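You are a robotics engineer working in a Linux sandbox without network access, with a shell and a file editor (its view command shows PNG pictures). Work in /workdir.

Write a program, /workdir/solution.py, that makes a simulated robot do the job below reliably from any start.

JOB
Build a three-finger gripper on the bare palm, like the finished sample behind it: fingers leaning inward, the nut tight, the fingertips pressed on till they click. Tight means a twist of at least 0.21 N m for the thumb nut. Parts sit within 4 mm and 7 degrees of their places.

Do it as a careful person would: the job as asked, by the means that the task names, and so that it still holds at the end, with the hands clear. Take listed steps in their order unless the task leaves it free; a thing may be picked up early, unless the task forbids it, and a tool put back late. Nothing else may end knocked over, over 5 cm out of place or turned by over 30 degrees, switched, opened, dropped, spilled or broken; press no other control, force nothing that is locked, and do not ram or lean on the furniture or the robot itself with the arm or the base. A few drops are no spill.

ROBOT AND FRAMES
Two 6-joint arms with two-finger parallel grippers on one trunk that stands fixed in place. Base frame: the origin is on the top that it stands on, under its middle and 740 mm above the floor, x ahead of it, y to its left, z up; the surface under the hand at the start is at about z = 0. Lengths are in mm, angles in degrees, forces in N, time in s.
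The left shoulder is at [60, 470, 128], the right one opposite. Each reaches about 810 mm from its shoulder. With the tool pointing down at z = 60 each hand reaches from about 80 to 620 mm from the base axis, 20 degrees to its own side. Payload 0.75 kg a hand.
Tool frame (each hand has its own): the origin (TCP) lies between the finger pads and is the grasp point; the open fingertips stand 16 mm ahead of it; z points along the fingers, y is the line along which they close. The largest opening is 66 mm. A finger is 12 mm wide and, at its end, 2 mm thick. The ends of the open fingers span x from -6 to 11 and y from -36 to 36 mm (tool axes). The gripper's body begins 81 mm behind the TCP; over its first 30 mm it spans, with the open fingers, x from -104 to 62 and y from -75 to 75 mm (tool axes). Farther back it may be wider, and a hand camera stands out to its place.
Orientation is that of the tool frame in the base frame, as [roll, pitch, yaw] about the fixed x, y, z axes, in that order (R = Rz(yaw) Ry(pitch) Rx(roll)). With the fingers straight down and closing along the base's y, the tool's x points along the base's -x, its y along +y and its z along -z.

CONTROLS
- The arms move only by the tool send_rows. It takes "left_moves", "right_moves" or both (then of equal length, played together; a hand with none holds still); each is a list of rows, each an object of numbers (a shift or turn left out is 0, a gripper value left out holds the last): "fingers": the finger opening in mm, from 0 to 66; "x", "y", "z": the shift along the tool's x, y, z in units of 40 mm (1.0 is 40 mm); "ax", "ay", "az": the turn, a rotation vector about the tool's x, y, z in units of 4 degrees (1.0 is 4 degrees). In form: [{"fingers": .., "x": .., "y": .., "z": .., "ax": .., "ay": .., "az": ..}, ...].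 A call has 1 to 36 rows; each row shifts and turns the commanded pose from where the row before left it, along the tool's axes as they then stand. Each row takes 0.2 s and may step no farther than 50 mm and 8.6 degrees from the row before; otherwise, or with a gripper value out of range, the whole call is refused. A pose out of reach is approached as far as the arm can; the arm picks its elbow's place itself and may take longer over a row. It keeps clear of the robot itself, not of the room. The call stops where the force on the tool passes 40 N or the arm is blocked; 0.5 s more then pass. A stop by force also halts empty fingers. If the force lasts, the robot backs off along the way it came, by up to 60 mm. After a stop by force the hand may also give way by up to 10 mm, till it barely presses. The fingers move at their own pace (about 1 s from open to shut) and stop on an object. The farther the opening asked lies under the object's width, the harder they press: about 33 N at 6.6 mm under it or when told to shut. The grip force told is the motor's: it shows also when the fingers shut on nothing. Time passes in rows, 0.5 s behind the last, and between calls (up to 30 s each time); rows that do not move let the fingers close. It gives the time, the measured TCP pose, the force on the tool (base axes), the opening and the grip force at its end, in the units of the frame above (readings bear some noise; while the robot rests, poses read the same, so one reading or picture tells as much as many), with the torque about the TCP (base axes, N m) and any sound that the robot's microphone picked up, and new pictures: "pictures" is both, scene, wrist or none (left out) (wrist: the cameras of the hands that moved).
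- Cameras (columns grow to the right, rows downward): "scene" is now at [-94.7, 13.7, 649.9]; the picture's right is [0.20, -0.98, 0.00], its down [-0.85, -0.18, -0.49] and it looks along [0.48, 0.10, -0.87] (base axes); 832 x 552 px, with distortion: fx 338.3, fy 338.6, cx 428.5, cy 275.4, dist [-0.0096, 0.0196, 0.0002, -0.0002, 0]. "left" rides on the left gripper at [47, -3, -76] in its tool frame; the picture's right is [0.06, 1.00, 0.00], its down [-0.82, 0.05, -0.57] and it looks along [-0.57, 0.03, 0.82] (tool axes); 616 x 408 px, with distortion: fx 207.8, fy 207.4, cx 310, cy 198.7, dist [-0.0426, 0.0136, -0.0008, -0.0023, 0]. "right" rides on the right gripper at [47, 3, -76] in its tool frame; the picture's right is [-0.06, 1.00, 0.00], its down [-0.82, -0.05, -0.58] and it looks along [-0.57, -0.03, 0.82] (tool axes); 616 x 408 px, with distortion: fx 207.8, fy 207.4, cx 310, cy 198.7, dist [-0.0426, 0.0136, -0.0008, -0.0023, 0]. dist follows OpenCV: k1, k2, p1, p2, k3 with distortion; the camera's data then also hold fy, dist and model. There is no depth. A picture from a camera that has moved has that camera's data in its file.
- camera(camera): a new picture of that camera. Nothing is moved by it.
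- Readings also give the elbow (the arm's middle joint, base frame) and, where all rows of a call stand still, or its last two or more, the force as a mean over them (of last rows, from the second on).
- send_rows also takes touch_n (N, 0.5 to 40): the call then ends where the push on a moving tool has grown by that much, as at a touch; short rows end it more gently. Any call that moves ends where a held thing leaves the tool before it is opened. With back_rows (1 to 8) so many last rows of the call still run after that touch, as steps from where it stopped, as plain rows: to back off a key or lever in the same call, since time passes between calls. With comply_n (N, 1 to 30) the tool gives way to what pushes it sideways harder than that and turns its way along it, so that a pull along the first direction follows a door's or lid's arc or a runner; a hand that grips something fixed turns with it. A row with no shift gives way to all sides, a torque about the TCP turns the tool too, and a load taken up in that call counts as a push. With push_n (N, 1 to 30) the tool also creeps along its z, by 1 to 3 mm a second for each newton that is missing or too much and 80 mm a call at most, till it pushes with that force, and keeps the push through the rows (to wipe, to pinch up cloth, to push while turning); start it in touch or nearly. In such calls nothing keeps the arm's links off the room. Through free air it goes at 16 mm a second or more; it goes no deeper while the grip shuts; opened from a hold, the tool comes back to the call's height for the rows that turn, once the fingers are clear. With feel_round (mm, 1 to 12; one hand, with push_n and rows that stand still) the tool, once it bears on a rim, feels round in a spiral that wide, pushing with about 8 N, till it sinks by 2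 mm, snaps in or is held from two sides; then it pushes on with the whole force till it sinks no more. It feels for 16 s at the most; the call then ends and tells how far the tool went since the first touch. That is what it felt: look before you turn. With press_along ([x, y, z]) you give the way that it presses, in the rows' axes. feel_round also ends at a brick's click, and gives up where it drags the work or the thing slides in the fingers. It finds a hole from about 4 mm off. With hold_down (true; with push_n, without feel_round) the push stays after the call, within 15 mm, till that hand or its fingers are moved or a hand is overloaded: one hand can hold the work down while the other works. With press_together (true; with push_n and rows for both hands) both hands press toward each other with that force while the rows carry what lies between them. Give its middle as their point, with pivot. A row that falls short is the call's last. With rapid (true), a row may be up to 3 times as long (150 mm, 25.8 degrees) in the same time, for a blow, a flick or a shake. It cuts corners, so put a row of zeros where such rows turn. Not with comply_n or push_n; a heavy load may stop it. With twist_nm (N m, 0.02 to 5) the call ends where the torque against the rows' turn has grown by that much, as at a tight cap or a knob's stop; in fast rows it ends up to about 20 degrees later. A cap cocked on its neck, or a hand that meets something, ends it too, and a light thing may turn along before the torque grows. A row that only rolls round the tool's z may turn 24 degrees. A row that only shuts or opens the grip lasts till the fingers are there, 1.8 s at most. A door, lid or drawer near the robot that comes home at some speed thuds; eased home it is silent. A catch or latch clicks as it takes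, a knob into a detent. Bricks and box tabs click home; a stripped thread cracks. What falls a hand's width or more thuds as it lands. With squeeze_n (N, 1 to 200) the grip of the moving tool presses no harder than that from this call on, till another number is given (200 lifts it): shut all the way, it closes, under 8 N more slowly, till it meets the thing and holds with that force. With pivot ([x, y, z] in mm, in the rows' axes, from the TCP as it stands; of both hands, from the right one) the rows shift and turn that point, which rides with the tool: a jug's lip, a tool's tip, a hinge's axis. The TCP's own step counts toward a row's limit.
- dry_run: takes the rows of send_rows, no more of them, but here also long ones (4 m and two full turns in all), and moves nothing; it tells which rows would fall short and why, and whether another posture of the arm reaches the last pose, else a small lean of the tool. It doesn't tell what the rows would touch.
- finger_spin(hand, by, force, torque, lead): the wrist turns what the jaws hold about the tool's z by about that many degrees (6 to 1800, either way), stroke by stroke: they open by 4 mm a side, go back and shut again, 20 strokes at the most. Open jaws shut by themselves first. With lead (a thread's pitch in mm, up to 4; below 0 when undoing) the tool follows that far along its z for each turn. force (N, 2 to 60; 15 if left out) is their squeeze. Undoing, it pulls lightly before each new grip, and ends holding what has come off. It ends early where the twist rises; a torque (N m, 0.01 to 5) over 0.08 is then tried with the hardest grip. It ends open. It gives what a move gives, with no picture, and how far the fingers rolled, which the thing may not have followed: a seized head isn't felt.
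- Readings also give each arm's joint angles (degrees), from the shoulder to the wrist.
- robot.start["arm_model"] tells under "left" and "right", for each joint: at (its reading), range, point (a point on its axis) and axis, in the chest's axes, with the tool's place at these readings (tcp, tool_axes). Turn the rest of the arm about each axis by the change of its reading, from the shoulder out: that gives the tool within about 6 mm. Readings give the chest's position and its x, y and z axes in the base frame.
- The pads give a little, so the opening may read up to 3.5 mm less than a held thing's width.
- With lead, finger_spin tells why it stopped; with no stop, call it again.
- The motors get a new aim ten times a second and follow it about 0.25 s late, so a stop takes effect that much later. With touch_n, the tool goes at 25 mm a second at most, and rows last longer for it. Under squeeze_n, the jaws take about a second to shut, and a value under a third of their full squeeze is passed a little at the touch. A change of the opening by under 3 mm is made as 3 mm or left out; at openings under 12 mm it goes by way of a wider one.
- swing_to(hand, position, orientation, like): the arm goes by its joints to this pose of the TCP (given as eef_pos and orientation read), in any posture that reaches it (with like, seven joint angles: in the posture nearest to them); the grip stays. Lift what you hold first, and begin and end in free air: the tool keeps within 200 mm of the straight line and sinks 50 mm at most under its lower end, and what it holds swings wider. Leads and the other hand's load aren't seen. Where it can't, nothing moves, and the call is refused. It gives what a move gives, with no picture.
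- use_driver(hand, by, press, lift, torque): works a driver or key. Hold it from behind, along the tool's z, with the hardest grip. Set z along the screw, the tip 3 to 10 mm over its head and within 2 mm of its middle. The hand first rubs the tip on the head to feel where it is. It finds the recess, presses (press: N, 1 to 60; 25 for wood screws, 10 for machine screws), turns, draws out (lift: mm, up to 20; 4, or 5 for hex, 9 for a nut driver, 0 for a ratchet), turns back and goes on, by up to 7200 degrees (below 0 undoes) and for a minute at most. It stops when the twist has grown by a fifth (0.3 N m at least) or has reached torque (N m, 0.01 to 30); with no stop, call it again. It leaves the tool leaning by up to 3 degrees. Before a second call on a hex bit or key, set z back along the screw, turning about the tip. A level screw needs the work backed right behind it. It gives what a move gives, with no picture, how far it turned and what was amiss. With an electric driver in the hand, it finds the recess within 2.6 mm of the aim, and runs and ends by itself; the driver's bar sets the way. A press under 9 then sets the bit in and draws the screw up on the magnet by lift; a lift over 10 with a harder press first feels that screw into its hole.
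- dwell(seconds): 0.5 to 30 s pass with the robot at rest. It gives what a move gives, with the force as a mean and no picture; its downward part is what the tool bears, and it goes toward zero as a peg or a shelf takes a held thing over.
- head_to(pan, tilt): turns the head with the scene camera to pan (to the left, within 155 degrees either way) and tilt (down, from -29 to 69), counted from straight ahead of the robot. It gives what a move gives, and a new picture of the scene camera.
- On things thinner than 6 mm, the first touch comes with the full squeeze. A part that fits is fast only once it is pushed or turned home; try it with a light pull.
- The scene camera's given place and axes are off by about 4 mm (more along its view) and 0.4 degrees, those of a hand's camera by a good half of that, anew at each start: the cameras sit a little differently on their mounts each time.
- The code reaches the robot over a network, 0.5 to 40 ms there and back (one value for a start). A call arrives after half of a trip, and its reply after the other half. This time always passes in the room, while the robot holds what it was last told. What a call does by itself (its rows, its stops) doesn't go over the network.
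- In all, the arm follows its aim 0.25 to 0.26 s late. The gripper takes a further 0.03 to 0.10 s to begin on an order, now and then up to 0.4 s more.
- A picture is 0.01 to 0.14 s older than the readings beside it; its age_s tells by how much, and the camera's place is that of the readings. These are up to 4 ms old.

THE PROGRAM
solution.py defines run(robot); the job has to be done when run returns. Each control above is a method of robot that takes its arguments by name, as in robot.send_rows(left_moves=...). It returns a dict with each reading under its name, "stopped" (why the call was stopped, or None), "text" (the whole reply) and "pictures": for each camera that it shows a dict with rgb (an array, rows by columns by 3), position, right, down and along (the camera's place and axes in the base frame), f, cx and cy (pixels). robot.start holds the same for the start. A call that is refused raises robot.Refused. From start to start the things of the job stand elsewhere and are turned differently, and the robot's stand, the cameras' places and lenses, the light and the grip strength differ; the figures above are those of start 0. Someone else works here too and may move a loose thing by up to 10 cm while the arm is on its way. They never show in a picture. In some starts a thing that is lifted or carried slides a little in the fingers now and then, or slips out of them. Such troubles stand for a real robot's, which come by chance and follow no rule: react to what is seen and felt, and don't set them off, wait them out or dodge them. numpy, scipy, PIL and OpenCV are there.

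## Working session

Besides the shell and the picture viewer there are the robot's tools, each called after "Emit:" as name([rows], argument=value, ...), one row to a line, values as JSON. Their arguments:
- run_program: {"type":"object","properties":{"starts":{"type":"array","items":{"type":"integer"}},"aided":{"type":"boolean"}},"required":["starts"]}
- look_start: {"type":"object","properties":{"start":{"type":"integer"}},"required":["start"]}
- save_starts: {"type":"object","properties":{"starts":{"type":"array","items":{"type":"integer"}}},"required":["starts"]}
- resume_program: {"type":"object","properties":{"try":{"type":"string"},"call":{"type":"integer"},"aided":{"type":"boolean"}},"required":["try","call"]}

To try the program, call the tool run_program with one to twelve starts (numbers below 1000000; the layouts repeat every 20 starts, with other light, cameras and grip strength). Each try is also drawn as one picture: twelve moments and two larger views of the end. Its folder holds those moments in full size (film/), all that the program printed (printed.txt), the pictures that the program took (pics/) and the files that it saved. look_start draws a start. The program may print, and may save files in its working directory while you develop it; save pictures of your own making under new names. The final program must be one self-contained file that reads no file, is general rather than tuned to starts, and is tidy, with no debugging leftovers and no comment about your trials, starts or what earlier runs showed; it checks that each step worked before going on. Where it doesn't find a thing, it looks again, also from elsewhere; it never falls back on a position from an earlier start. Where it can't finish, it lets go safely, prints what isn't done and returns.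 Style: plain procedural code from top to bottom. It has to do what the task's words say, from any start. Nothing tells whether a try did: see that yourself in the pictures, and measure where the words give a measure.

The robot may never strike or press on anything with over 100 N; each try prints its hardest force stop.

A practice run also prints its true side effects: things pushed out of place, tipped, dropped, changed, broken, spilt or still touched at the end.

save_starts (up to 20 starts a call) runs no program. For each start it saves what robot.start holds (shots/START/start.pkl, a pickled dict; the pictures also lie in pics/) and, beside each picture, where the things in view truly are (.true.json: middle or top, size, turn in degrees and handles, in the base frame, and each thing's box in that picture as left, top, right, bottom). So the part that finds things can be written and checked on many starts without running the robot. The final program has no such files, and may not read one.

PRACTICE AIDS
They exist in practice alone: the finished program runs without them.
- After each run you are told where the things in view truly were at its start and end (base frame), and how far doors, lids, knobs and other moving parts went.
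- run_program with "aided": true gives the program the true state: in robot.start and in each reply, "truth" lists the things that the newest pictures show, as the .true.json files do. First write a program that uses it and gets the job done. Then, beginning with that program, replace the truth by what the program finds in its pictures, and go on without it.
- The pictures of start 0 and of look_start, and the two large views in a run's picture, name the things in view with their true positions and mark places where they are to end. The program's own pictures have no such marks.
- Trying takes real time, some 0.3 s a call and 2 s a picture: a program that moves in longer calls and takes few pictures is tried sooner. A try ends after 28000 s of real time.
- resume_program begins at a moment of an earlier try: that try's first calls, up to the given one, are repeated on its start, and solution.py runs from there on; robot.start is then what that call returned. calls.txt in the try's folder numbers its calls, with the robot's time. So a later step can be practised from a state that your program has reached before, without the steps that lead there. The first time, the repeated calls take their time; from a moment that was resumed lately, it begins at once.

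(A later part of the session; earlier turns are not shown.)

```bash
cd /workdir && cat src/e_search.py src/g_look.py src/g_seats.py
```

```text
# ---------------------------------------------------------------- finding things

ORDER = ("knuckle", "plate", "nut", "finger", "tip")
WANTED = {"stand": 1, "palm": 1, "plate": 1, "knuckle": 3, "nut": 1, "holder": 1, "finger": 3, "tip": 3}
# Half the thickness of each kind's blob, and the share of its outline that its colour fills from afar.
GIRTH = {"stand": 35, "palm": 62, "plate": 26, "knuckle": 13, "nut": 13, "holder": 24, "finger": 10, "tip": 9}
FILL = {"stand": 0.35, "palm": 0.8, "plate": 0.85, "knuckle": 0.72, "nut": 0.72, "holder": 0.75, "finger": 0.7, "tip": 0.5}
SLOTS = [shift(x, 0, 6) for x in (-55, 0, 55)]


def make_thing(kind, pose, on=None):
    """A thing in the cell: on the table or on the thing that carries it, and fast once screwed or pressed home."""
    return Record(kind=kind, shape=SHAPES[kind], pose=pose, on=on, fast=False)


def bodies_of(things):
    return [(thing.shape, thing.pose) for thing in things]


def without(things, some):
    return [thing for thing in things if not any(thing is other for other in some)]


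def middle_of(thing):
    return place(thing.pose, thing.shape.middle)


def on_table(thing):
    return place(thing.pose, thing.shape.corners)[:, 2].min() < 4


def poses_behind(view, pixel, kind, level=0.0):
    """The ways in which a thing of that kind could rest at that level so that its middle shows in the pixel."""
    shape, poses = SHAPES[kind], []
    rests = shape.rests[kind == "finger":]
    if level:
        rests = rests + [turn("z", way) @ turn("y", 22) @ turn("z", -way) @ shape.rests[0] for way in range(0, 360, 60)]
    for rest in rests:
        spot = at_height(view, pixel, level + place(rest, shape.middle)[2]) - place(rest, shape.middle)
        upright = abs(rest[2, 2]) > 0.99
        yaws = np.arange(0, shape.period or 1, 10 if shape.radius > 60 else 20) if upright else np.arange(0, 360, 20)
        poses += [shift(*spot) @ turn("z", yaw) @ rest for yaw in yaws]
    return poses


def span(view, pose, length):
    """How many pixels a length takes up at the place of that pose."""
    return length * view.focal[0] / max(40, place(view.back, pose[:3, 3])[2])


def seeds(view, kind, things, level):
    """Pixels in the middle of unexplained blobs on the mat that are about as thick as that kind, best first."""
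    shape = SHAPES[kind]
    mat = cv2.morphologyEx((view.colours["green"] > 0.5).astype(np.uint8), cv2.MORPH_OPEN, np.ones((9, 9), np.uint8))
    if not mat.any():
        return []
    table = cv2.fillConvexPoly(np.zeros_like(mat), cv2.convexHull(cv2.findNonZero(mat)), 1)
    blobs = (view.colours[shape.colour] > 0.5) * table * (1 - silhouette(view, bodies_of(things) + view.hand, 1))
    blobs = cv2.morphologyEx(blobs, cv2.MORPH_CLOSE, np.ones((3, 3), np.uint8))
    depth = cv2.GaussianBlur(cv2.distanceTransform(blobs, cv2.DIST_L2, 5), (0, 0), 1)
    _, labels, stats, _ = cv2.connectedComponentsWithStats(blobs)
    ranked = []
    for row, column in np.argwhere((depth > 1.2) & (depth == cv2.dilate(depth, np.ones((7, 7), np.uint8)))):
        pixel = np.array([column, row], float)
        spot = at_height(view, pixel, level + shape.middle[2])
        thickness = depth[row, column] / span(view, shift(*spot), GIRTH[kind])
        if 0.3 < thickness < 1.8 and norm(spot[:2]) < 800:
            expected = silhouette(view, [(shape, shift(*spot[:2], level))]).sum() + 1
            ranked.append((abs(np.log(thickness)) + abs(np.log(stats[labels[row, column], 4] / expected)), pixel))
    return [pixel for oddness, pixel in sorted(ranked, key=lambda pair: pair[0]) if oddness < 4]


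def fit_blob(view, pixel, kind, things, level=0.0):
    """The pose of a thing of that kind that best explains the blob at the pixel. Off the table it may lie askew."""
    shape, poses = SHAPES[kind], poses_behind(view, pixel, kind, level)
    reach = min(50, 4 + int(span(view, poses[0], shape.radius / 2)))
    doubt = (15, 15, 8, 8, 8, 12) if level else (15, 15, 0.5, 0.3, 0.3, 12)
    fit = best_fit(view, [[(shape, pose)] for pose in poses], bodies_of(things), doubt, reach, keep=8 if level else 5)
    fit.belief = min(1, fit.cover / FILL[kind]) - fit.spill + fit.share
    return fit


def search(view, kind, things, count, level=0.0):
    """Up to that many things of a kind that show at that level, besides the things already known."""
    found, tried = [], np.zeros(view.size[::-1], np.uint8)
    for pixel in seeds(view, kind, things, level)[:4 * count + 6]:
        if tried[int(pixel[1]), int(pixel[0])] or sum(belief > 1.65 for belief, _ in found) >= count:
            continue
        known = things + [thing for _, thing in found]
        fit = fit_blob(view, pixel, kind, known, level)
        thing = make_thing(kind, fit.pose)
        apart = gap(bodies_of(known), middle_of(thing)[None]) > 0
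        if apart and fit.cover > 0.6 * FILL[kind] and fit.spill < 0.4 and fit.belief > 1.2:
            found.append((fit.belief, thing))
            tried |= silhouette(view, bodies_of([thing]), 1)
    return [thing for _, thing in sorted(found, key=lambda pair: -pair[0])[:count]]


def fingers_in(view, holder, things):
    """The fingers that stand in the holder's slots. A slot is judged by the part of a finger that no other hides."""
    shape, others = SHAPES["finger"], bodies_of(things)
    rows = [[(shape, holder.pose @ slot @ turn("z", way)) for slot in SLOTS] for way in (0, 180)]
    fit = best_fit(view, rows, others, (2, 2, 1, 0.3, 0.3, 2), 3)
    row = moved(min(rows, key=lambda row: angle_between(row[0][1][:3, 0], fit.pose[:3, 0])), fit.change)
    found = []
    for number, body in enumerate(row):
        own = silhouette(view, [body]) > silhouette(view, row[:number] + row[number + 1:] + view.hand, 1)
        own &= silhouette(view, bodies_of([holder])) == 0 if (own > silhouette(view, bodies_of([holder]))).sum() > 30 else True
        own = own if own.sum() > 15 else silhouette(view, [body]) > 0
        if own.any() and view.colours["orange"][own].mean() > 0.4:
            found.append(make_thing("finger", body[1], holder))
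    return found


# ---------------------------------------------------------------- looking

def scene_view(cell, pan=0, tilt=64):
    picture = cell.robot.head_to(pan=pan, tilt=tilt)["pictures"]["scene"]
    hands = [body for arm in cell.arms.values() for body in [(HAND, tool_pose(arm))] + jaws_at(tool_pose(arm), arm.opening)]
    return make_view(picture, cell.scene_error @ camera_pose(picture), hands)


def wrist_view(arm, close=True):
    """A view from the hand's camera. Close by, in the hand's shadow, white looks like any grey."""
    picture = play(arm, [{}], pictures="wrist")["pictures"][arm.side]
    view = make_view(picture, tool_pose(arm) @ arm.mount, jaws_at(tool_pose(arm), arm.opening))
    if close:
        view.colours["white"] = view.colours["grey"]
    return view


def of_kind(cell, kind):
    return [thing for thing in cell.things if thing.kind == kind]


def with_load(cell, thing):
    """The thing and all that it carries."""
    return [thing] + [part for other in cell.things if other.on is thing for part in with_load(cell, other)]


def mounted(cell, kind):
    return [thing for thing in with_load(cell, cell.palm) if thing.kind == kind]


def loose(cell, kind):
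    return without(of_kind(cell, kind), mounted(cell, kind))


def missing(cell, kind):
    return WANTED[kind] - len(of_kind(cell, kind))


def forget(cell, thing):
    cell.things = without(cell.things, with_load(cell, thing))


def shift_all(cell, thing, change):
    for part in with_load(cell, thing):
        part.pose = change @ part.pose


def track(cell, view, thing, doubt, reach, yaws=(0,)):
    """Fits a thing and its load near where they were last seen. The reach is in mm."""
    group = with_load(cell, thing)
    pivot = shift(*middle_of(thing))
    guesses = [moved(bodies_of(group), pivot @ turn("z", yaw) @ inv(pivot)) for yaw in yaws]
    pixels = int(min(64, 2 + span(view, pivot, reach)))
    fit = best_fit(view, guesses, all_but(cell, group), doubt, pixels, keep=2)
    fit.change = fit.pose @ inv(thing.pose)
    return fit


def find_missing(cell, view):
    for kind in WANTED:
        for holder in of_kind(cell, "holder") if kind == "finger" and missing(cell, kind) else ():
            cell.things = without(cell.things, with_load(cell, holder)[1:])
            cell.things += fingers_in(view, holder, cell.things)[:missing(cell, kind)]
        if missing(cell, kind):
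            refuted = [make_thing(kind, pose) for pose in cell.refuted[kind]
                       if sum(norm((pose - other)[:2, 3]) < 15 for other in cell.refuted[kind]) > 1]
            found = search(view, kind, cell.things + refuted, missing(cell, kind))
            cell.things += found + [make_thing("sample", stand.pose, stand) for stand in found if kind == "stand"]


def survey(cell):
    """Finds from the scene camera what has moved or is not yet known."""
    for arm in cell.arms.values():
        park(cell, arm)
    for pan, tilt in ((0, 64), (35, 60), (-35, 60)):
        view = scene_view(cell, pan, tilt)
        if pan == 0:
            review(cell, view)
        find_missing(cell, view)
        if not any(missing(cell, kind) for kind in WANTED):
            break
    if not of_kind(cell, "palm"):
        raise Trouble("the palm is not in sight")
    cell.palm = of_kind(cell, "palm")[0]


def review(cell, view):
    """Follows the palm, and forgets the loose things that no longer show where they were."""
    for palm in of_kind(cell, "palm"):
        fit = track(cell, view, palm, (20, 20, 0.5, 0.3, 0.3, 8), 120, range(-50, 51, 10))
        if fit.share > 0.4 and (norm((fit.pose - palm.pose)[:2, 3]) > 6 or abs(to_step(fit.change)[5]) > 6):
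            shift_all(cell, palm, fit.change)
    for thing in without(cell.things, held_parts(cell)):
        if thing.on is None and thing.kind in WANTED and thing.kind not in ("palm", "stand"):
            fit = track(cell, view, thing, (5, 5, 0.5, 0.3, 0.3, 3), 12)
            if fit.cover < 0.75 * FILL[thing.kind] or fit.share < 0.35 or not on_table(thing):
                forget(cell, thing)


def look_around(cell):
    """Looks with the hands' cameras for parts that are hidden from the scene camera."""
    for arm in cell.arms.values():
        for x, share in ((300, 0.2), (420, 0.45), (140, 0.4), (300, 0.8)):
            if not arm.held and any(missing(cell, kind) for kind in ORDER):
                spot = np.array([x, share * arm.shoulder[1], 270])
                travel(cell, arm, shift(*spot) @ turn("z", heading(spot - arm.shoulder)) @ turn("y", -15) @ DOWN)
                find_missing(cell, wrist_view(arm, close=False))
        park(cell, arm)


# ---------------------------------------------------------------- calibration

def calibrate_mount(arm, view):
    """How the camera sits on the hand, from where the jaws show; and the share of their edges that agrees."""
    tool = view.pose @ inv(arm.mount)
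    jaws = [(Record(**{**vars(jaw), "planes": []}), pose) for jaw, pose in view.hand]
    bare = Record(**{**vars(view), "hand": []})
    fit = fit_edges(bare, jaws, [], view.pose, (2, 2, 2, 0.25, 0.25, 0.25), reaches=(9, 6, 4, 3, 2, 1.5, 1.5))
    return inv(tool) @ inv(fit.change) @ view.pose, fit.share


def viewpoint(cell, arm, outward, sideways, roll):
    """A pose from which the hand's camera sees the whole palm, leaning and rolled about as asked, or None."""
    top = place(cell.palm.pose, (0, 0, PALM_TOP))
    cloud = cloud_of(all_but(cell, []))
    for lean in range(outward, 61, 8):
        for distance in (105, 140, 180, 220):
            pose = (shift(*top) @ turn("z", heading(top - arm.shoulder)) @ turn("y", -lean) @ turn("x", sideways)
                    @ turn("z", roll) @ DOWN @ shift(-25, 0, -distance))
            if room_in_joints(arm, pose) > 12 and clearance(arm, joints(arm, pose), 66, cloud) > 35:
                return pose
    return None


def solve_biases(cell, sights, seen_from_scene):
    """Sets the joints' offsets and the palm's pose that agree best with all its sights. Returns the worst misfit."""
    def misfits(values):
        palm = seen_from_scene @ shift(*values[12:14]) @ turn("z", values[14])
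        biases = dict(zip(cell.arms, (values[:6], values[6:12])))
        each = [to_step(inv(palm) @ links(arm, q + biases[arm.side])[2] @ arm.mount @ seen) for arm, q, seen in sights]
        return np.r_[(np.array(each) / [0.7, 0.7, 0.7, 0.25, 0.25, 0.25]).ravel(), values[:12] / 2.5, values[12:] / [7, 7, 3]]

    solution = least_squares(misfits, np.zeros(15))
    for arm, bias in zip(cell.arms.values(), (solution.x[:6], solution.x[6:12])):
        arm.bias = bias
    cell.palm.pose = seen_from_scene @ shift(*solution.x[12:14]) @ turn("z", solution.x[14])
    return abs(solution.fun[:-15]).max()


def calibrate(cell):
    """The joints' readings are some degrees off. Each hand looks at the palm from several sides to learn by how much."""
    seen_from_scene, sights = cell.palm.pose, []
    for arm in cell.arms.values():
        mounts = []
        set_jaws(arm, 66)
        for outward, sideways, roll in ((10, 0, 0), (-10, 0, -90), (40, 20, 0), (40, -20, 30), (0, 0, 110)):
            goal = viewpoint(cell, arm, outward, sideways, roll)
            if goal is None:
                continue
            travel(cell, arm, goal)
            view = wrist_view(arm)
            mount, share = calibrate_mount(arm, view)
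            if share > 0.6:
                mounts.append(to_step(inv(arm.nominal_mount) @ mount))
                arm.mount = arm.nominal_mount @ from_step(np.median(mounts, axis=0))
            fit = track(cell, view, cell.palm, (20, 20, 20, 4, 4, 6), 50, (-5, 0, 5))
            if fit.share < 0.55:
                raise Trouble("the palm is not where it was seen")
            sights.append((arm, arm.q, view.back @ fit.pose))
            if solve_biases(cell, sights, seen_from_scene) > 12:
                raise Trouble("the sights of the palm disagree")
        park(cell, arm)
    error = shift(*(cell.palm.pose - seen_from_scene)[:3, 3])
    cell.scene_error = error @ cell.scene_error
    for thing in cell.things:
        if thing.kind not in ("palm", "mast", "base"):
            thing.pose = error @ thing.pose
    cell.calibrated = True


# ---------------------------------------------------------------- seats

def make_seats(cell, kind, places):
    """Those of the places that are free. Each is a host, a pose in it, and the height at which a part enters."""
    seats = [Record(kind=kind, host=host, offset=offset, entry=entry) for host, offset, entry in places]
    parts = [part for part in of_kind(cell, kind) if part.on]
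    return [seat for seat in seats if all(norm((part.pose - seat_pose(seat))[:3, 3]) > 15 for part in parts)]


def seat_pose(seat):
    return seat.host.pose @ seat.offset


def open_seats(cell, kind):
    """The free seats of the gripper for that kind of part."""
    places = {"knuckle": [(cell.palm, turn("z", yaw) @ shift(48.5, 0, PALM_TOP - 12), 12) for yaw in (0, 120, 240)],
              "plate": [(cell.palm, shift(z=PALM_TOP), STUD_TOP - PALM_TOP)],
              "nut": [(cell.palm, shift(z=PALM_TOP + 22), STUD_TOP - PALM_TOP - 22)],
              "finger": [(knuckle, shift(z=20), 18) for knuckle in mounted(cell, "knuckle")],
              "tip": [(finger, shift(PEG_X, 0, 89), 9) for finger in mounted(cell, "finger")]}
    return make_seats(cell, kind, places[kind])


def open_slots(cell):
    return make_seats(cell, "finger", [(holder, slot @ turn("z", way), 18)
                                       for holder in of_kind(cell, "holder") for slot in SLOTS for way in (0, 180)])
```

```bash
cd /workdir && cat src/i_handle.py src/f_paths.py src/h_grasps.py
```

```text
# ---------------------------------------------------------------- taking and putting down

PADS = np.array([3.3, 0.0, 8.0])


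def find_near(cell, view, thing, doubt, reach, yaws=(0,)):
    """Corrects the thing's pose from a picture of the hand's camera. Returns the share of its edges that agrees."""
    fit = track(cell, view, thing, doubt, reach, yaws)
    if fit.share < 0.45 or on_table(thing) and fit.cover < 0.5 * FILL[thing.kind]:
        cell.refuted[thing.kind].append(thing.pose)
        forget(cell, thing)
        raise Trouble(f"the {thing.kind} is not where it was seen")
    shift_all(cell, thing, fit.change)
    return fit.share


def first_look(cell, arm, thing):
    """Finds a part from near by. One that may have fallen over is tried in all the ways that it can lie."""
    view, upright = wrist_view(arm), thing.pose[2, 2] > 0.95
    yaws = (0,) if upright and not thing.shape.period else (-20, -10, 0, 10, 20)
    if thing.on and thing.on.kind == "holder":
        find_near(cell, view, thing.on, (12, 12, 3, 1, 1, 4), 22)
        find_near(cell, view, thing, (2, 2, 1, 2, 2, 3), 3)
    elif not on_table(thing):
        find_near(cell, view, thing, (4, 4, 3, 3, 3, 4), 10)
    else:
        fit = track(cell, view, thing, (12, 12, 0.2, 0.7, 0.7, 8), 25, yaws)
        if not upright or fit.share < 0.6:
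            other = fit_blob(view, project(view, place(fit.pose, thing.shape.middle)), thing.kind, without(cell.things, [thing]))
            fit = other if other.share > fit.share + 0.05 * upright else fit
        thing.pose = fit.pose
        find_near(cell, view, thing, (2, 2, 0.2, 0.3, 0.3, 2), 1)


def pick(cell, carry):
    arm, thing, grasp = cell.arms[carry.side], carry.thing, carry.grasp
    thing.pose = carry.start
    set_jaws(arm, grasp.width + 20)
    travel(cell, arm, thing.pose @ grasp.pose @ shift(z=-STAND_OFF))
    first_look(cell, arm, thing)
    if (norm(to_step(inv(carry.start) @ thing.pose)[3:]) > 30
            or best_hold(arm, grasp, [thing.pose], 35, cloud_of(all_but(cell, [thing]))).pose is None):
        raise Trouble(f"the {thing.kind} lies otherwise than it seemed from afar")
    move_straight(arm, thing.pose @ grasp.pose @ shift(z=-26))
    find_near(cell, wrist_view(arm), thing, (2, 2, 0.3, 0.7, 0.7, 2), 5)
    move_straight(arm, thing.pose @ grasp.pose @ shift(z=-11))
    nudge(arm, thing.pose @ grasp.pose @ shift(z=-5), PADS)
    nudge(arm, thing.pose @ grasp.pose, PADS)
    settle(arm, thing.pose @ grasp.pose, PADS, along=2.5, tries=2)
    tool = tool_pose(arm)
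    set_jaws(arm, 0)
    if not grasp.width - 6 < arm.opening < grasp.width + 3:
        opening = arm.opening
        set_jaws(arm, grasp.width + 20)
        move_straight(arm, tool @ shift(z=-STAND_OFF))
        raise Trouble(f"the jaws shut to {opening:.0f} mm on the {thing.kind}")
    arm.held, arm.grasp, arm.grip, thing.on = thing, grasp, squared(inv(tool) @ thing.pose, grasp), None
    move_straight(arm, shift(z=35) @ tool, 6)
    see_grip(arm, wrist_view(arm))


def squared(grip, grasp):
    """The pose of a part in the hand once the jaws have centred it and turned it square to them."""
    slip = to_step(grip @ grasp.pose)
    return from_step(slip * [1, 0, 1, 0, 1, 0]) @ inv(grasp.pose)


def see_grip(arm, view):
    """Corrects where the held part is in the hand, and hides it from further use of the picture."""
    thing, tool = arm.held, tool_pose(arm)
    pads = tool @ shift(*PADS)
    fit = best_fit(view, [[(thing.shape, tool @ arm.grip)]], [], (1, 0.5, 1, 0.7, 2, 0.7), 3, tool)
    if fit.share < 0.7:
        guesses = [[(thing.shape, pads @ turn("y", pitch) @ inv(pads) @ tool @ arm.grip)] for pitch in range(-24, 25, 6)]
        slipped = best_fit(view, guesses, [], (4, 0.5, 4, 0.7, 5, 0.7), 24, tool, keep=5)
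        fit = slipped if slipped.share > fit.share + 0.07 else fit
    if fit.share < 0.35:
        raise Trouble(f"the {thing.kind} does not show in the hand")
    arm.grip, thing.pose = inv(tool) @ fit.pose, fit.pose
    view.hand.append((thing.shape, thing.pose))


def let_go(arm):
    """Opens the jaws a little and draws them straight back."""
    thing = arm.held
    thing.pose = tool_pose(arm) @ arm.grip
    set_jaws(arm, arm.grasp.width + 14)
    arm.held = None
    move_straight(arm, tool_pose(arm) @ shift(z=-35), 8)
    return thing


def put_down(cell, arm, pose):
    travel(cell, arm, shift(z=25) @ pose @ inv(arm.grip))
    see_grip(arm, wrist_view(arm))
    middle = place(arm.grip, arm.held.shape.middle)
    settle(arm, shift(z=6) @ pose @ inv(arm.grip), middle, across=3, along=2, tries=3)
    settle(arm, shift(z=-1) @ pose @ inv(arm.grip), middle, across=3, along=1.8, tries=2)
    thing = let_go(arm)
    thing.pose = shift(*(thing.pose - pose)[:2, 3]) @ pose


# ---------------------------------------------------------------- keeping clear

def jaws_at(tool, opening):
    return [(jaw, tool @ shift(y=side * opening / 2)) for side, jaw in JAWS.items()]


def cloud_of(bodies):
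    return np.vstack([place(pose, shape.skin) for shape, pose in bodies])


def gap(bodies, cloud):
    """The least distance from these bodies to the points, as far as it is under 40 mm."""
    least = 40.0
    for shape, pose in bodies:
        near = place(inv(pose), cloud[norm(cloud - place(pose, shape.middle), axis=1) < shape.radius + least])
        for faces in shape.planes if len(near) else ():
            least = min(least, (near @ faces[:, :3].T + faces[:, 3]).max(1).min())
    return least


def lowest(bodies):
    return min(place(pose, shape.corners)[:, 2].min() for shape, pose in bodies)


def clearance(arm, q, opening, cloud, load=()):
    """How near the arm comes to the table or the points. The load is bodies in the tool's frame."""
    elbow, wrist, tool = links(arm, q)
    bodies = [(HAND, tool)] + jaws_at(tool, opening) + moved(load, tool)
    forearm = wrist - elbow
    high = cloud[cloud[:, 2] > min(elbow[2], wrist[2]) - 90]
    along = np.clip((high - elbow) @ forearm / (forearm @ forearm), 0, 1)
    beside = norm(high - elbow - along[:, None] * forearm, axis=1).min(initial=100) - 42
    return min(gap(bodies, cloud), lowest(bodies), beside)


def held_parts(cell):
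    return [arm.held for arm in cell.arms.values() if arm.held]


def all_but(cell, things):
    """The bodies on the table besides these."""
    return bodies_of(without(cell.things, things + held_parts(cell)))


def raised(arm, q, height):
    """Joint angles that hold the tool that much higher: straight above if the arm reaches there."""
    tool = shift(z=height) @ links(arm, q)[2]
    if room_in_joints(arm, tool) > 5:
        return joints(arm, tool)
    return q + [0, -height / 8, 0, 0, np.clip(height / 8, 0, max(0, arm.high[4] - 6 - q[4])) * (abs(q[3]) < 30), 0]


def travel(cell, arm, goal):
    """Takes the tool to the goal by the lowest way that is clear."""
    other = cell.arms["left" if arm.side == "right" else "right"]
    cloud = cloud_of(all_but(cell, []) + [(HAND, tool_pose(other))] + jaws_at(tool_pose(other), other.opening))
    load = [(arm.held.shape, arm.grip)] if arm.held else []
    start, end = arm.q + arm.bias, joints(arm, goal)
    room_at_start, room_at_end = (clearance(arm, q, arm.opening, cloud, load) - 3 for q in (start, end))

    def margin(way):
        """By how much the way falls short of the room that it should have; infinitely where it nearly touches."""
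        least = 0.0
        for a, b in zip([start] + way, way):
            for t in np.linspace(0, 1, int(norm((b - a) * [8, 9, 6, 4, 4, 2]) / 18) + 2):
                q = a + t * (b - a)
                room = clearance(arm, q, arm.opening, cloud, load)
                if room < min(room_at_start + norm(q - start) / 2, room_at_end + norm(q - end) / 2, 6):
                    return -np.inf
                least = min(least, room - min(room_at_start + 1.5 * norm(q - start), room_at_end + 1.5 * norm(q - end), 25))
        return least

    drawn_in = [np.r_[q[0], -5, 95, 0, 85, q[5]] for q in (start, end)]
    ways = [[end]] + [[raised(arm, start, up), raised(arm, end, down), end]
                      for up, down in ((30, 30), (70, 30), (30, 70), (70, 70), (130, 70), (70, 130), (130, 130), (200, 200))]
    ways += [[raised(arm, start, up), *drawn_in, raised(arm, end, up), end] for up in (40, 120)]
    margins = []
    for way in ways:
        margins.append(margin(way))
        if margins[-1] > -2:
            break
    if max(margins) == -np.inf:
        raise Trouble(f"the {arm.side} arm has no clear way")
    move_joints(arm, ways[int(np.argmax(margins))])


def park(cell, arm):
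    """Takes the arm out of the scene camera's view of the table and out of the other arm's way."""
    goal = shift(300, arm.shoulder[1], 280) @ DOWN
    if norm(miss_of(arm, goal, np.zeros(3))) > 40:
        travel(cell, arm, goal)


def clear_for(cell, arm):
    for other in without(cell.arms.values(), [arm]):
        park(cell, other)


# ---------------------------------------------------------------- choosing grasps

# Where the jaws can take each part: a frame in the part whose y is the closing line, the part's width there,
# how far the jaws' ends may reach past that line (best first), and how much worse that place is than the best.
GRIPS = {
    "knuckle": [(shift(z=28), 24.0, (8.5, 6), 0), (shift(z=28) @ turn("z", 90), 24.2, (8.5, 6), 0)],
    "finger": [(shift(-6, 0, 56), 18.0, (8.5, 5), 0),
               (shift(-5, 0, 50) @ turn("y", -10.3) @ turn("z", 90), 20.0, (8.5, 5), 1),
               (shift(z=23) @ turn("z", 90), 24.4, (5,), 6)],
    "plate": [(shift(z=15.5), 23.8, (6.5,), 0)],
    "nut": [(shift(z=10.5), 29.6, (7,), 0)],
    "tip": [(shift(z=14), 22.0, (8.5, 6), 0)],
}
STAND_OFF = 55


def grasps_of(kind):
    """The ways to hold a part: each with the tool's pose in the part's frame."""
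    shape, grasps = SHAPES[kind], []
    for frame, width, depths, cost in GRIPS[kind]:
        for depth, pitch, flip in itertools.product(depths, range(-165 if shape.period else 0, 181, 15), (0, 180)):
            pose = frame @ turn("y", pitch) @ DOWN @ turn("z", flip) @ shift(-3.3, 0, depth - 16.5)
            if gap([(HAND, pose)] + jaws_at(pose, width + 8), shape.skin) > 1:
                grasps.append(Record(number=len(grasps), pose=pose, width=width, pitch=pitch, cost=cost + (depths[0] - depth) / 2))
    return grasps


GRASPS = {kind: grasps_of(kind) for kind in GRIPS}


def alike(kind, pose):
    """The poses in which the part would look and lie the same."""
    return [pose @ turn("z", yaw) for yaw in range(0, 360, SHAPES[kind].period or 15)]


def strain(arm, grasp, pose, rise):
    """How awkward it is for the arm to hold a part at that pose and to lift it; infinite where it can't."""
    tool = pose @ grasp.pose
    if tool[2, 2] > -0.45 or abs(tool[2, 1]) > 0.3:
        return np.inf
    room = min(room_in_joints(arm, each) for each in (tool, shift(z=rise) @ tool, tool @ shift(z=-STAND_OFF)))
    if room < 6:
        return np.inf
    q = joints(arm, tool)
    return (angle_between(tool[:3, 2], -UP) / 28) ** 2 + (max(0, 32 - room) / 14) ** 2 + abs(q[3]) / 90 + abs(q[5]) / 150


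def elbow_room(arm, grasp, pose, rise, cloud):
    tool = pose @ grasp.pose
    stops = (tool, tool @ shift(z=-25), tool @ shift(z=-STAND_OFF), shift(z=rise) @ tool)
    return min(clearance(arm, joints(arm, each), grasp.width + 14, cloud) for each in stops)


def best_hold(arm, grasp, poses, rise, cloud):
    """Of several poses of a part, the best for this grasp, and its cost."""
    best = Record(cost=np.inf, pose=None)
    for cost, pose in sorted(((strain(arm, grasp, pose, rise), pose) for pose in poses), key=lambda pair: pair[0]):
        if cost >= best.cost:
            break
        room = elbow_room(arm, grasp, pose, rise, cloud)
        cost += max(0, 8 - room) / 4
        if room > 1.5 and cost < best.cost:
            best = Record(cost=cost, pose=pose)
    return best


def holds(cell, thing, poses, rise, among=None):
    """For each arm and grasp that can hold the thing in one of these poses: the best such pose and its cost."""
    found, cloud = {}, cloud_of(all_but(cell, [thing]))
    cloud = cloud[norm(cloud - poses[0][:3, 3], axis=1) < 330]
    for side, number in sorted(among or itertools.product(cell.arms, range(len(GRASPS[thing.kind])))):
        hold = best_hold(cell.arms[side], GRASPS[thing.kind][number], poses, rise, cloud)
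        if hold.pose is not None:
            found[side, number] = hold
    return found


def best_carry(thing, starts, ends, seat=None, extra=0.0):
    """The cheapest arm and grasp that serve at both ends."""
    grasps = GRASPS[thing.kind]
    return cheapest(Record(thing=thing, side=side, grasp=grasps[number], seat=seat, start=start.pose, end=ends[side, number].pose,
                           cost=start.cost + 1.5 * ends[side, number].cost + grasps[number].cost + extra)
                    for (side, number), start in starts.items() if (side, number) in ends)


def free_spots(cell, thing):
    """Places on the table between the arms with room round them, best first."""
    cloud = cloud_of(all_but(cell, [thing]))[:, :2]
    spots = []
    for x, y in itertools.product(range(120, 421, 20), range(-200, 201, 20)):
        room = norm(cloud - [x, y], axis=1).min() - thing.shape.radius
        far = max(norm(arm.shoulder[:2] - [x, y]) for arm in cell.arms.values())
        if room > 25:
            spots.append((far - 4 * min(room, 60), np.array([x, y])))
    chosen = []
    for _, spot in sorted(spots, key=lambda pair: pair[0]):
        if all(norm(spot - other) > 70 for other in chosen):
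            chosen.append(spot)
    return chosen[:4]


def cheapest(carries):
    return min(carries, key=lambda carry: carry.cost, default=Record(cost=np.inf))


def starts_of(cell, thing):
    """The holds in which the thing can be taken, or the one in which it is held."""
    for side, arm in cell.arms.items():
        if arm.held is thing:
            return {(side, arm.grasp.number): Record(cost=0.0, pose=thing.pose)}
    return holds(cell, thing, alike(thing.kind, thing.pose), 35)


def ends_at(cell, thing, seat):
    return holds(cell, thing, alike(seat.kind, seat_pose(seat)), seat.entry + 25)


def plan(cell, things, seats):
    """The best next carry: one of the things to one of the seats, else to a place where it can be taken better."""
    starts = [(thing, starts_of(cell, thing)) for thing in things]
    ends = [(seat, ends_at(cell, things[0], seat)) for seat in seats]
    best = cheapest(best_carry(thing, start, end, seat) for thing, start in starts for seat, end in ends)
    if best.cost > 9 and things[0].kind == "finger":
        best = cheapest([best, *finger_detours(cell, starts, ends)])
    for thing, start in starts:
        if best.cost > 8.5 and start:
            best = detour(cell, thing, start, [end for _, end in ends], best)
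    if best.cost == np.inf:
        raise Trouble(f"no grasp brings the {things[0].kind} to its place")
    return best


def finger_detours(cell, starts, ends):
    """A finger can move on from a seat that is easier to fill, and one that lies can be stood in the holder."""
    for finger in () if held_parts(cell) else mounted(cell, "finger"):
        here = starts_of(cell, finger)
        refill = cheapest(best_carry(thing, start, here) for thing, start in starts).cost
        yield from (best_carry(finger, here, end, seat, refill + 3) for seat, end in ends)
    for thing, start in starts:
        for seat in open_slots(cell) if thing.on is None else ():
            yield best_carry(thing, start, ends_at(cell, thing, seat), seat, 8)


def detour(cell, thing, start, ends, best):
    """A carry to the table, if that beats the best so far: to where the thing can go on from, or at least lies more upright."""
    useful = set().union(*ends)
    for spot, rest in itertools.product(free_spots(cell, thing), thing.shape.rests[thing.kind == "finger":]):
        for yaw in range(0, 360, 45) if thing.shape.period or abs(rest[2, 2]) < 0.99 else [0]:
            poses = alike(thing.kind, shift(*spot) @ turn("z", yaw) @ rest)
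            there = holds(cell, thing, poses, 35, start)
            if best_carry(thing, start, there).cost + 3 < best.cost:
                between = holds(cell, thing, poses, 35, useful) if useful else {}
                onward = cheapest(best_carry(thing, between, end) for end in ends).cost
                upright = rest[2, 2] > thing.pose[2, 2] + 0.5 or held_parts(cell)
                best = cheapest([best, best_carry(thing, start, there, None, min(onward, 40 if upright else np.inf) + 3)])
            if best.cost < 8.5:
                return best
    return best
```

```bash
cd /workdir && cat src/d_vision.py
```

```text
# ---------------------------------------------------------------- pictures

MAT_COLOUR = np.array([72, 100, 77], np.float32)


def ramp(values, zero, one):
    return np.clip((values - zero) / (one - zero), 0, 1)


def make_view(picture, pose, hand=()):
    """A picture, its camera's pose, the bodies of the hand in front of it, and maps of its colours and edges."""
    rgb = picture["rgb"].astype(np.float32)
    smooth = cv2.GaussianBlur(rgb, (0, 0), 0.8)
    few = smooth[::4, ::4].reshape(-1, 3)
    few = few[(few[:, 1] > 1.17 * few[:, 0]) & (few[:, 1] > 1.08 * few[:, 2]) & (few[:, 1] > 35)]
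    mat = np.median(few, axis=0) if len(few) > 200 else MAT_COLOUR
    r, g, b = cv2.split(smooth * (MAT_COLOUR / mat))
    blue, warm = ramp((b - g) / (g + 15), 0.12, 0.3), ramp((r - b) / (r + 15), 0.25, 0.45)
    red = ramp((r - g) / (r + 5), 0.26, 0.4)
    green = ramp((2 * g - r - b) / (2 * g + 10), 0.09, 0.18) * (1 - blue) * (1 - warm)
    grey = 1 - np.minimum(1, green + blue + warm)
    colours = dict(green=green, blue=blue, orange=warm * red, brass=warm * (1 - red), grey=grey,
                   black=grey * ramp(g, 90, 70), white=grey * ramp(g, 75, 100), laden=grey * ramp(g, 130, 100) + warm * red,
                   wood=ramp((r - b) / (r + 15), 0.15, 0.25) * (1 - red))
    gx, gy = cv2.Sobel(smooth, -1, 1, 0, scale=1 / 8), cv2.Sobel(smooth, -1, 0, 1, scale=1 / 8)
    xx, yy, xy = (gx * gx).sum(2), (gy * gy).sum(2), (gx * gy).sum(2)
    grain = float(np.sqrt(np.median((xx + yy)[::4, ::4])))
    floor = xx + yy + (2 + 1.5 * grain) ** 2
    ways = cv2.GaussianBlur(np.dstack([(xx - yy) / floor, 2 * xy / floor]), (0, 0), 0.8)
    return Record(rgb=rgb, pose=pose, back=inv(pose), hand=list(hand), colours=colours, ways=ways, grain=grain,
                  size=np.array(rgb.shape[1::-1]), focal=np.array([picture["f"], picture["fy"]]),
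                  centre=np.array([picture["cx"], picture["cy"]]), dist=np.array(picture["dist"], float))


def project(view, points):
    local = place(view.back, points)
    x, y = (local[..., :2] / np.maximum(local[..., 2:], 5)).T
    k1, k2, p1, p2, _ = view.dist
    r = np.minimum(x * x + y * y, 3)
    gain = 1 + r * (k1 + r * k2) + np.clip(2 * (p1 * y + p2 * x), -0.02, 0.02)
    bent = [x * gain + p2 * r, y * gain + p1 * r]
    return np.array(bent).T * view.focal + view.centre


def at_height(view, pixel, z):
    """The point at height z that shows in that pixel."""
    lens = np.array([[view.focal[0], 0, view.centre[0]], [0, view.focal[1], view.centre[1]], [0, 0, 1]])
    ray = view.pose[:3, :3] @ np.append(cv2.undistortPoints(np.array([[pixel]], float), lens, view.dist), 1)
    return view.pose[:3, 3] + ray * (z - view.pose[2, 3]) / min(ray[2], -0.01)


def silhouette(view, bodies, grow=0):
    """A mask of where these bodies, each a shape and its pose, would show."""
    mask = np.zeros(view.size[::-1], np.uint8)
    for shape, pose in bodies:
        for solid in shape.solids:
            corners = place(pose, solid)
            depth = place(view.back, corners)[:, 2] - 8
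            if depth.max() > 0:
                if depth.min() < 0:
                    front, behind = corners[depth > 0], corners[depth <= 0]
                    share = depth[depth > 0, None] / (depth[depth > 0, None] - depth[depth <= 0])
                    cuts = front[:, None] + share[..., None] * (behind - front[:, None])
                    corners = np.vstack([front, *cuts])
                hull = cv2.convexHull(np.round(project(view, corners) * 16).astype(np.int32))
                cv2.fillConvexPoly(mask, hull, 255, cv2.LINE_AA, 4)
    mask = (mask > 215).astype(np.uint8)
    return cv2.dilate(mask, np.ones((2 * grow + 1,) * 2, np.uint8)) if grow else mask


def hidden(points, eye, shape, pose, swell):
    """Which points the shape, swollen by that much, hides from the eye."""
    points, eye = place(inv(pose), points), place(inv(pose), eye)
    covered = np.zeros(len(points), bool)
    rays, to_middle = points - eye, shape.middle - eye
    near = norm(np.cross(rays, to_middle), axis=1) < (shape.radius + swell) * norm(rays, axis=1)
    for faces in shape.planes if near.any() else ():
        a, b = points[near] @ faces[:, :3].T + faces[:, 3] - swell, faces[:, :3] @ eye + faces[:, 3] - swell
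        t = a / np.where(a == b, 1e-9, a - b)
        enters, leaves = np.where((a > 0) & (b <= 0), t, 0).max(1), np.where((a <= 0) & (b > 0), t, 1).min(1)
        covered[near] |= (enters < leaves) & ~((a > 0) & (b > 0)).any(1)
    return covered


def visible_edges(view, bodies, others):
    """The edge samples of these bodies that the camera can see."""
    eye, edges = view.pose[:3, 3], []
    for shape, pose in bodies:
        local = [shape.edges]
        for radius, z0, z1, x in shape.rounds:
            towards = place(inv(pose), eye)[:2] - [x, 0]
            spread = np.degrees(np.arccos(min(1, radius / norm(towards))))
            for side in (-spread, spread):
                local.append(place_edges(shift(x) @ turn("z", heading(towards) + side),
                                         line((radius, 0, z0), (radius, 0, z1), 1.5)))
        edges.append(place_edges(pose, np.vstack(local)))
    edges = np.vstack(edges)
    pixels = project(view, edges[:, :3])
    edges = edges[((pixels > 4) & (pixels < view.size - 5)).all(1) & (place(view.back, edges[:, :3])[:, 2] > 15)]
    for group, swell in ((bodies, -0.25), (others, 0.4), (view.hand, 0.7)):
        for shape, pose in group:
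            edges = edges[~hidden(edges[:, :3], eye, shape, pose, swell)]
    return edges


def edge_pixels(view, edges):
    """Pixel, normal and weight of each edge sample."""
    pixels = project(view, edges[:, :3])
    along = (project(view, edges[:, :3] + 0.01 * edges[:, 3:]) - pixels) * 100
    length = norm(along, axis=1) + 1e-9
    return pixels, along[:, ::-1] * [-1, 1] / length[:, None], np.minimum(length / 3, 1)


def nearest_steps(view, pixels, normals, reach):
    """How far along each normal the likeliest step in colour lies, and how clear it is (0 to 1)."""
    offsets = np.arange(-reach - 1, reach + 1.01, 0.25)
    profile = 0
    for aside in (-1, 0, 1):
        spots = (pixels + aside * normals[:, ::-1] * [1, -1])[:, None] + offsets[:, None] * normals[:, None]
        profile = profile + cv2.remap(view.rgb, spots.astype(np.float32), None, cv2.INTER_CUBIC, None, cv2.BORDER_REPLICATE)
    steps, offsets = norm(profile[:, 6:] - profile[:, :-6], axis=2) / 3, offsets[3:-3]
    peaks = np.pad((steps[:, 1:-1] > steps[:, :-2]) & (steps[:, 1:-1] >= steps[:, 2:]), ((0, 0), (1, 1)))
    merit = peaks * np.minimum(steps, 40) * np.exp(-(offsets / reach) ** 2)
    best = np.clip(merit.argmax(1), 1, len(offsets) - 2)
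    before, top, after = (steps[np.arange(len(best)), best + i] for i in (-1, 0, 1))
    fine = np.clip(0.5 * (before - after) / (before - 2 * top + after - 1e-9), -1, 1)
    return offsets[best] + 0.25 * fine, ramp(top, 3 + 1.5 * view.grain, 8 + 3 * view.grain) * (merit.max(1) > 0)


def pixel_rates(view, points, frame):
    """How the points' pixels move with each of the six small steps in the frame."""
    pixels = project(view, points)
    slides = np.stack([(project(view, points + 0.01 * axis) - pixels) * 100 for axis in frame[:3, :3].T], -1)
    return np.dstack([slides, np.radians(np.cross(place(inv(frame), points)[:, None], slides))])


def moved(bodies, change):
    return [(shape, change @ pose) for shape, pose in bodies]


def fit_edges(view, bodies, others, frame, doubt, start=np.zeros(6), reaches=(3, 2, 1.5, 1.5)):
    """Moves the bodies as one till their edges lie on the picture's.

    The doubt says how far they may be off, as six steps in the frame. Returns the change of pose, the share
    and the amount of visible edge that agrees, and how firmly the picture holds each step.
    """
    step, firmness, share, amount = np.array(start, float), np.zeros((6, 6)), 0.0, 0.0
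    prior = np.diag(1 / np.square(doubt))
    for reach in reaches:
        change = frame @ from_step(step) @ inv(frame)
        edges = visible_edges(view, moved(bodies, change), others)
        if len(edges) < 8:
            return Record(change=change, share=0.0, amount=0.0, firmness=firmness)
        pixels, normals, weights = edge_pixels(view, edges)
        offsets, clear = nearest_steps(view, pixels, normals, reach)
        rates = np.einsum("ni,nij->nj", normals, pixel_rates(view, edges[:, :3], frame @ shift(*step[:3])))
        more = np.zeros(6)
        for width in (reach / 2, reach / 4, max(0.35, reach / 6)):
            trust = 2 * weights * clear / (1 + ((offsets - rates @ more) / width) ** 2)
            firmness = rates.T @ (rates * trust[:, None])
            more = np.linalg.solve(firmness + prior, rates.T @ (trust * offsets) - prior @ step)
        step += more
        amount = weights @ (clear * (abs(offsets - rates @ more) < 0.7))
        share = amount / weights.sum()
    return Record(change=frame @ from_step(step) @ inv(frame), share=share, amount=amount, firmness=firmness)


def evidence(view, colour, others):
    """For each pixel: whether it has the colour (1 to -1, 0 where something else explains it), and its edge's way."""
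    has = 2 * view.colours[colour] - 1
    alike = [(shape, pose) for shape, pose in others if shape.colour == colour or colour in ("grey", "black", "white")]
    has[silhouette(view, alike, 1) > 0] *= 0.0
    has[(silhouette(view, others) > 0) & (has < 0)] *= 0.5
    layers = np.dstack([has, view.ways])
    layers[silhouette(view, view.hand, 1) > 0] = 0
    return cv2.copyMakeBorder(layers, 64, 64, 64, 64, cv2.BORDER_CONSTANT)


def best_shift(view, layers, bodies, others, reach):
    """Slides the bodies' look over the picture. Returns the best shift and its scores for colour and edges."""
    mask = silhouette(view, bodies)
    x, y, width, height = cv2.boundingRect(cv2.dilate(mask, None))
    edges = visible_edges(view, bodies, others)
    if width < 4 or height < 4 or len(edges) < 8:
        return Record(shift=np.zeros(2), score=-1.0, area=0.0, length=0.0, colour=0.0, edge=0.0)
    pixels, normals, weights = edge_pixels(view, edges)
    look = np.zeros((height, width, 3), np.float32)
    look[..., 0] = mask[y:y + height, x:x + width]
    area, length = look[..., 0].sum(), weights.sum()
    columns, rows = np.clip(np.round(pixels).astype(int) - [x, y], 0, [width - 1, height - 1]).T
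    way = np.c_[normals[:, 0] ** 2 - normals[:, 1] ** 2, 2 * normals[:, 0] * normals[:, 1]]
    np.add.at(look[..., 1:], (rows, columns), way * weights[:, None] * area / length)
    patch = layers[y + 64 - reach:y + 64 + height + reach, x + 64 - reach:x + 64 + width + reach]
    _, _, _, (dx, dy) = cv2.minMaxLoc(cv2.matchTemplate(patch, look, cv2.TM_CCORR))
    sums = (patch[dy:dy + height, dx:dx + width] * look).sum((0, 1))
    return Record(shift=np.array([dx, dy]) - reach, area=area, length=length, colour=sums[0],
                  edge=sums[1:].sum() * length / area)


def best_fit(view, guesses, others, doubt, reach, axes=np.eye(4), keep=3):
    """Of several guesses, each a list of bodies, the one that best explains the picture once it is fitted.

    The doubt counts along the given axes, about the first body's middle; reach is in pixels.
    """
    shape = guesses[0][0][0]
    layers = evidence(view, shape.colour, others)
    matches = [best_shift(view, layers, bodies, others, reach) for bodies in guesses]
    area, length = max(m.area for m in matches) + 1, max(m.length for m in matches) + 1

    def merit(match):
        return match.colour / area + (match.edge - 0.2 * match.length) / length

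    fits = []
    for match, bodies in sorted(zip(matches, guesses), key=lambda pair: -merit(pair[0]))[:keep]:
        frame = axes.copy()
        frame[:3, 3] = place(bodies[0][1], shape.middle)
        seen = visible_edges(view, bodies, others)
        rates = pixel_rates(view, seen[:, :3].mean(0, keepdims=True) if len(seen) else frame[None, :3, 3], frame)[0]
        gain = rates.T * np.square(doubt)[:, None]
        fit = fit_edges(view, bodies, others, frame, doubt, gain @ np.linalg.solve(rates @ gain + np.eye(2), match.shift),
                        (5, 3, 2, 1.5, 1.5) if area > 5000 else (3, 2, 1.5, 1.5))
        fit.pose = fit.change @ bodies[0][1]
        match = best_shift(view, layers, moved(bodies, fit.change), others, 0)
        fit.merit = merit(match) + (fit.amount - 0.4 * match.length) / length
        fit.merit += 0.12 * (fit.pose[2, 2] > 0.9)
        fit.frame = frame
        fits.append(fit)
    fit = max(fits, key=lambda fit: fit.merit)
    inside = silhouette(view, [(shape, fit.pose)]) > 0
    around = (silhouette(view, [(shape, fit.pose)], 4) > 0) & (silhouette(view, [(shape, fit.pose)], 1) == 0)
    has = layers[64:-64, 64:-64, 0]
    fit.cover = np.maximum(has[inside], 0).sum() / (abs(has[inside]).sum() + 0.1 * inside.sum() + 1)
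    fit.spill = np.maximum(has[around], 0).sum() / (around.sum() + 1)
    return fit
```

```bash
cd /workdir && grep "misfit" runs/018_start118/out.txt | cut -c1-200; ls runs/018_start118 | grep -v "^f[0-9]" ; ls runs/018_start118 | grep "^f0[0-3]\|^f069" | head -20; python3 dev/mont.py runs/018_start118/f01[68]_*.jpg runs/018_start118/f02*.jpg runs/018_start118/f03[0246]_*.jpg runs/018_start118/f040_0*[0-9]_knuckle.jpg runs/018_start118/f069_*.jpg -o /tmp/m.png -c 5 -s 0.6
```

```text
 16  misfit 0.18 [-0.12 -2.25  1.43 -0.92  1.13  0.59 -0.    0.   -0.    0.   -0.   -0.  ]
 18  misfit 2.7 [-0.13 -4.21  4.83 -0.77 -0.52  2.34  0.    0.   -0.    0.    0.    0.  ]
 20  misfit 3.97 [-0.53 -4.11  4.66 -0.33 -1.24  0.6  -0.   -0.    0.   -0.    0.    0.  ]
 22  misfit 5.86 [-0.34 -3.64  3.94 -0.57 -1.1  -0.32 -0.    0.    0.   -0.    0.    0.  ]
 24  misfit 6.23 [-0.41 -3.8   4.15 -0.73 -1.02  0.1  -0.    0.   -0.    0.    0.   -0.  ]
 28  misfit 6.23 [ 0.55 -3.81  4.17 -0.73 -1.02  0.1  -0.43 -1.12  1.01  3.55 -1.05  1.2 ]
 30  misfit 6.24 [ 0.73 -3.81  4.16 -0.73 -1.02  0.09 -0.52 -0.48 -0.14  3.62 -0.46  1.09]
 32  misfit 6.26 [ 0.72 -3.8   4.15 -0.73 -1.02  0.07 -0.55 -0.89  0.66  3.64 -0.99  0.85]
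 34  misfit 6.25 [ 0.82 -3.8   4.15 -0.73 -1.02  0.08 -0.54 -0.72  0.35  3.62 -0.91  0.94]
 36  misfit 6.27 [ 0.76 -3.8   4.14 -0.73 -1.02  0.06 -0.51 -0.8   0.46  3.57 -0.88  0.98]
calls.txt
film
film.png
out.txt
pics
printed.txt
sends.pkl
solution.py
state037.pkl
state066.pkl
state075.pkl
state086.pkl
state097.pkl
state108.pkl
state119.pkl
f008_001_palm.jpg
f016_002_palm.jpg
f018_003_palm.jpg
f020_004_palm.jpg
f022_005_palm.jpg
f024_006_palm.jpg
f028_007_palm.jpg
f030_008_palm.jpg
f032_009_palm.jpg
f034_010_palm.jpg
f036_011_palm.jpg
f069_022_knuckle.jpg
f069_023_knuckle.jpg
```

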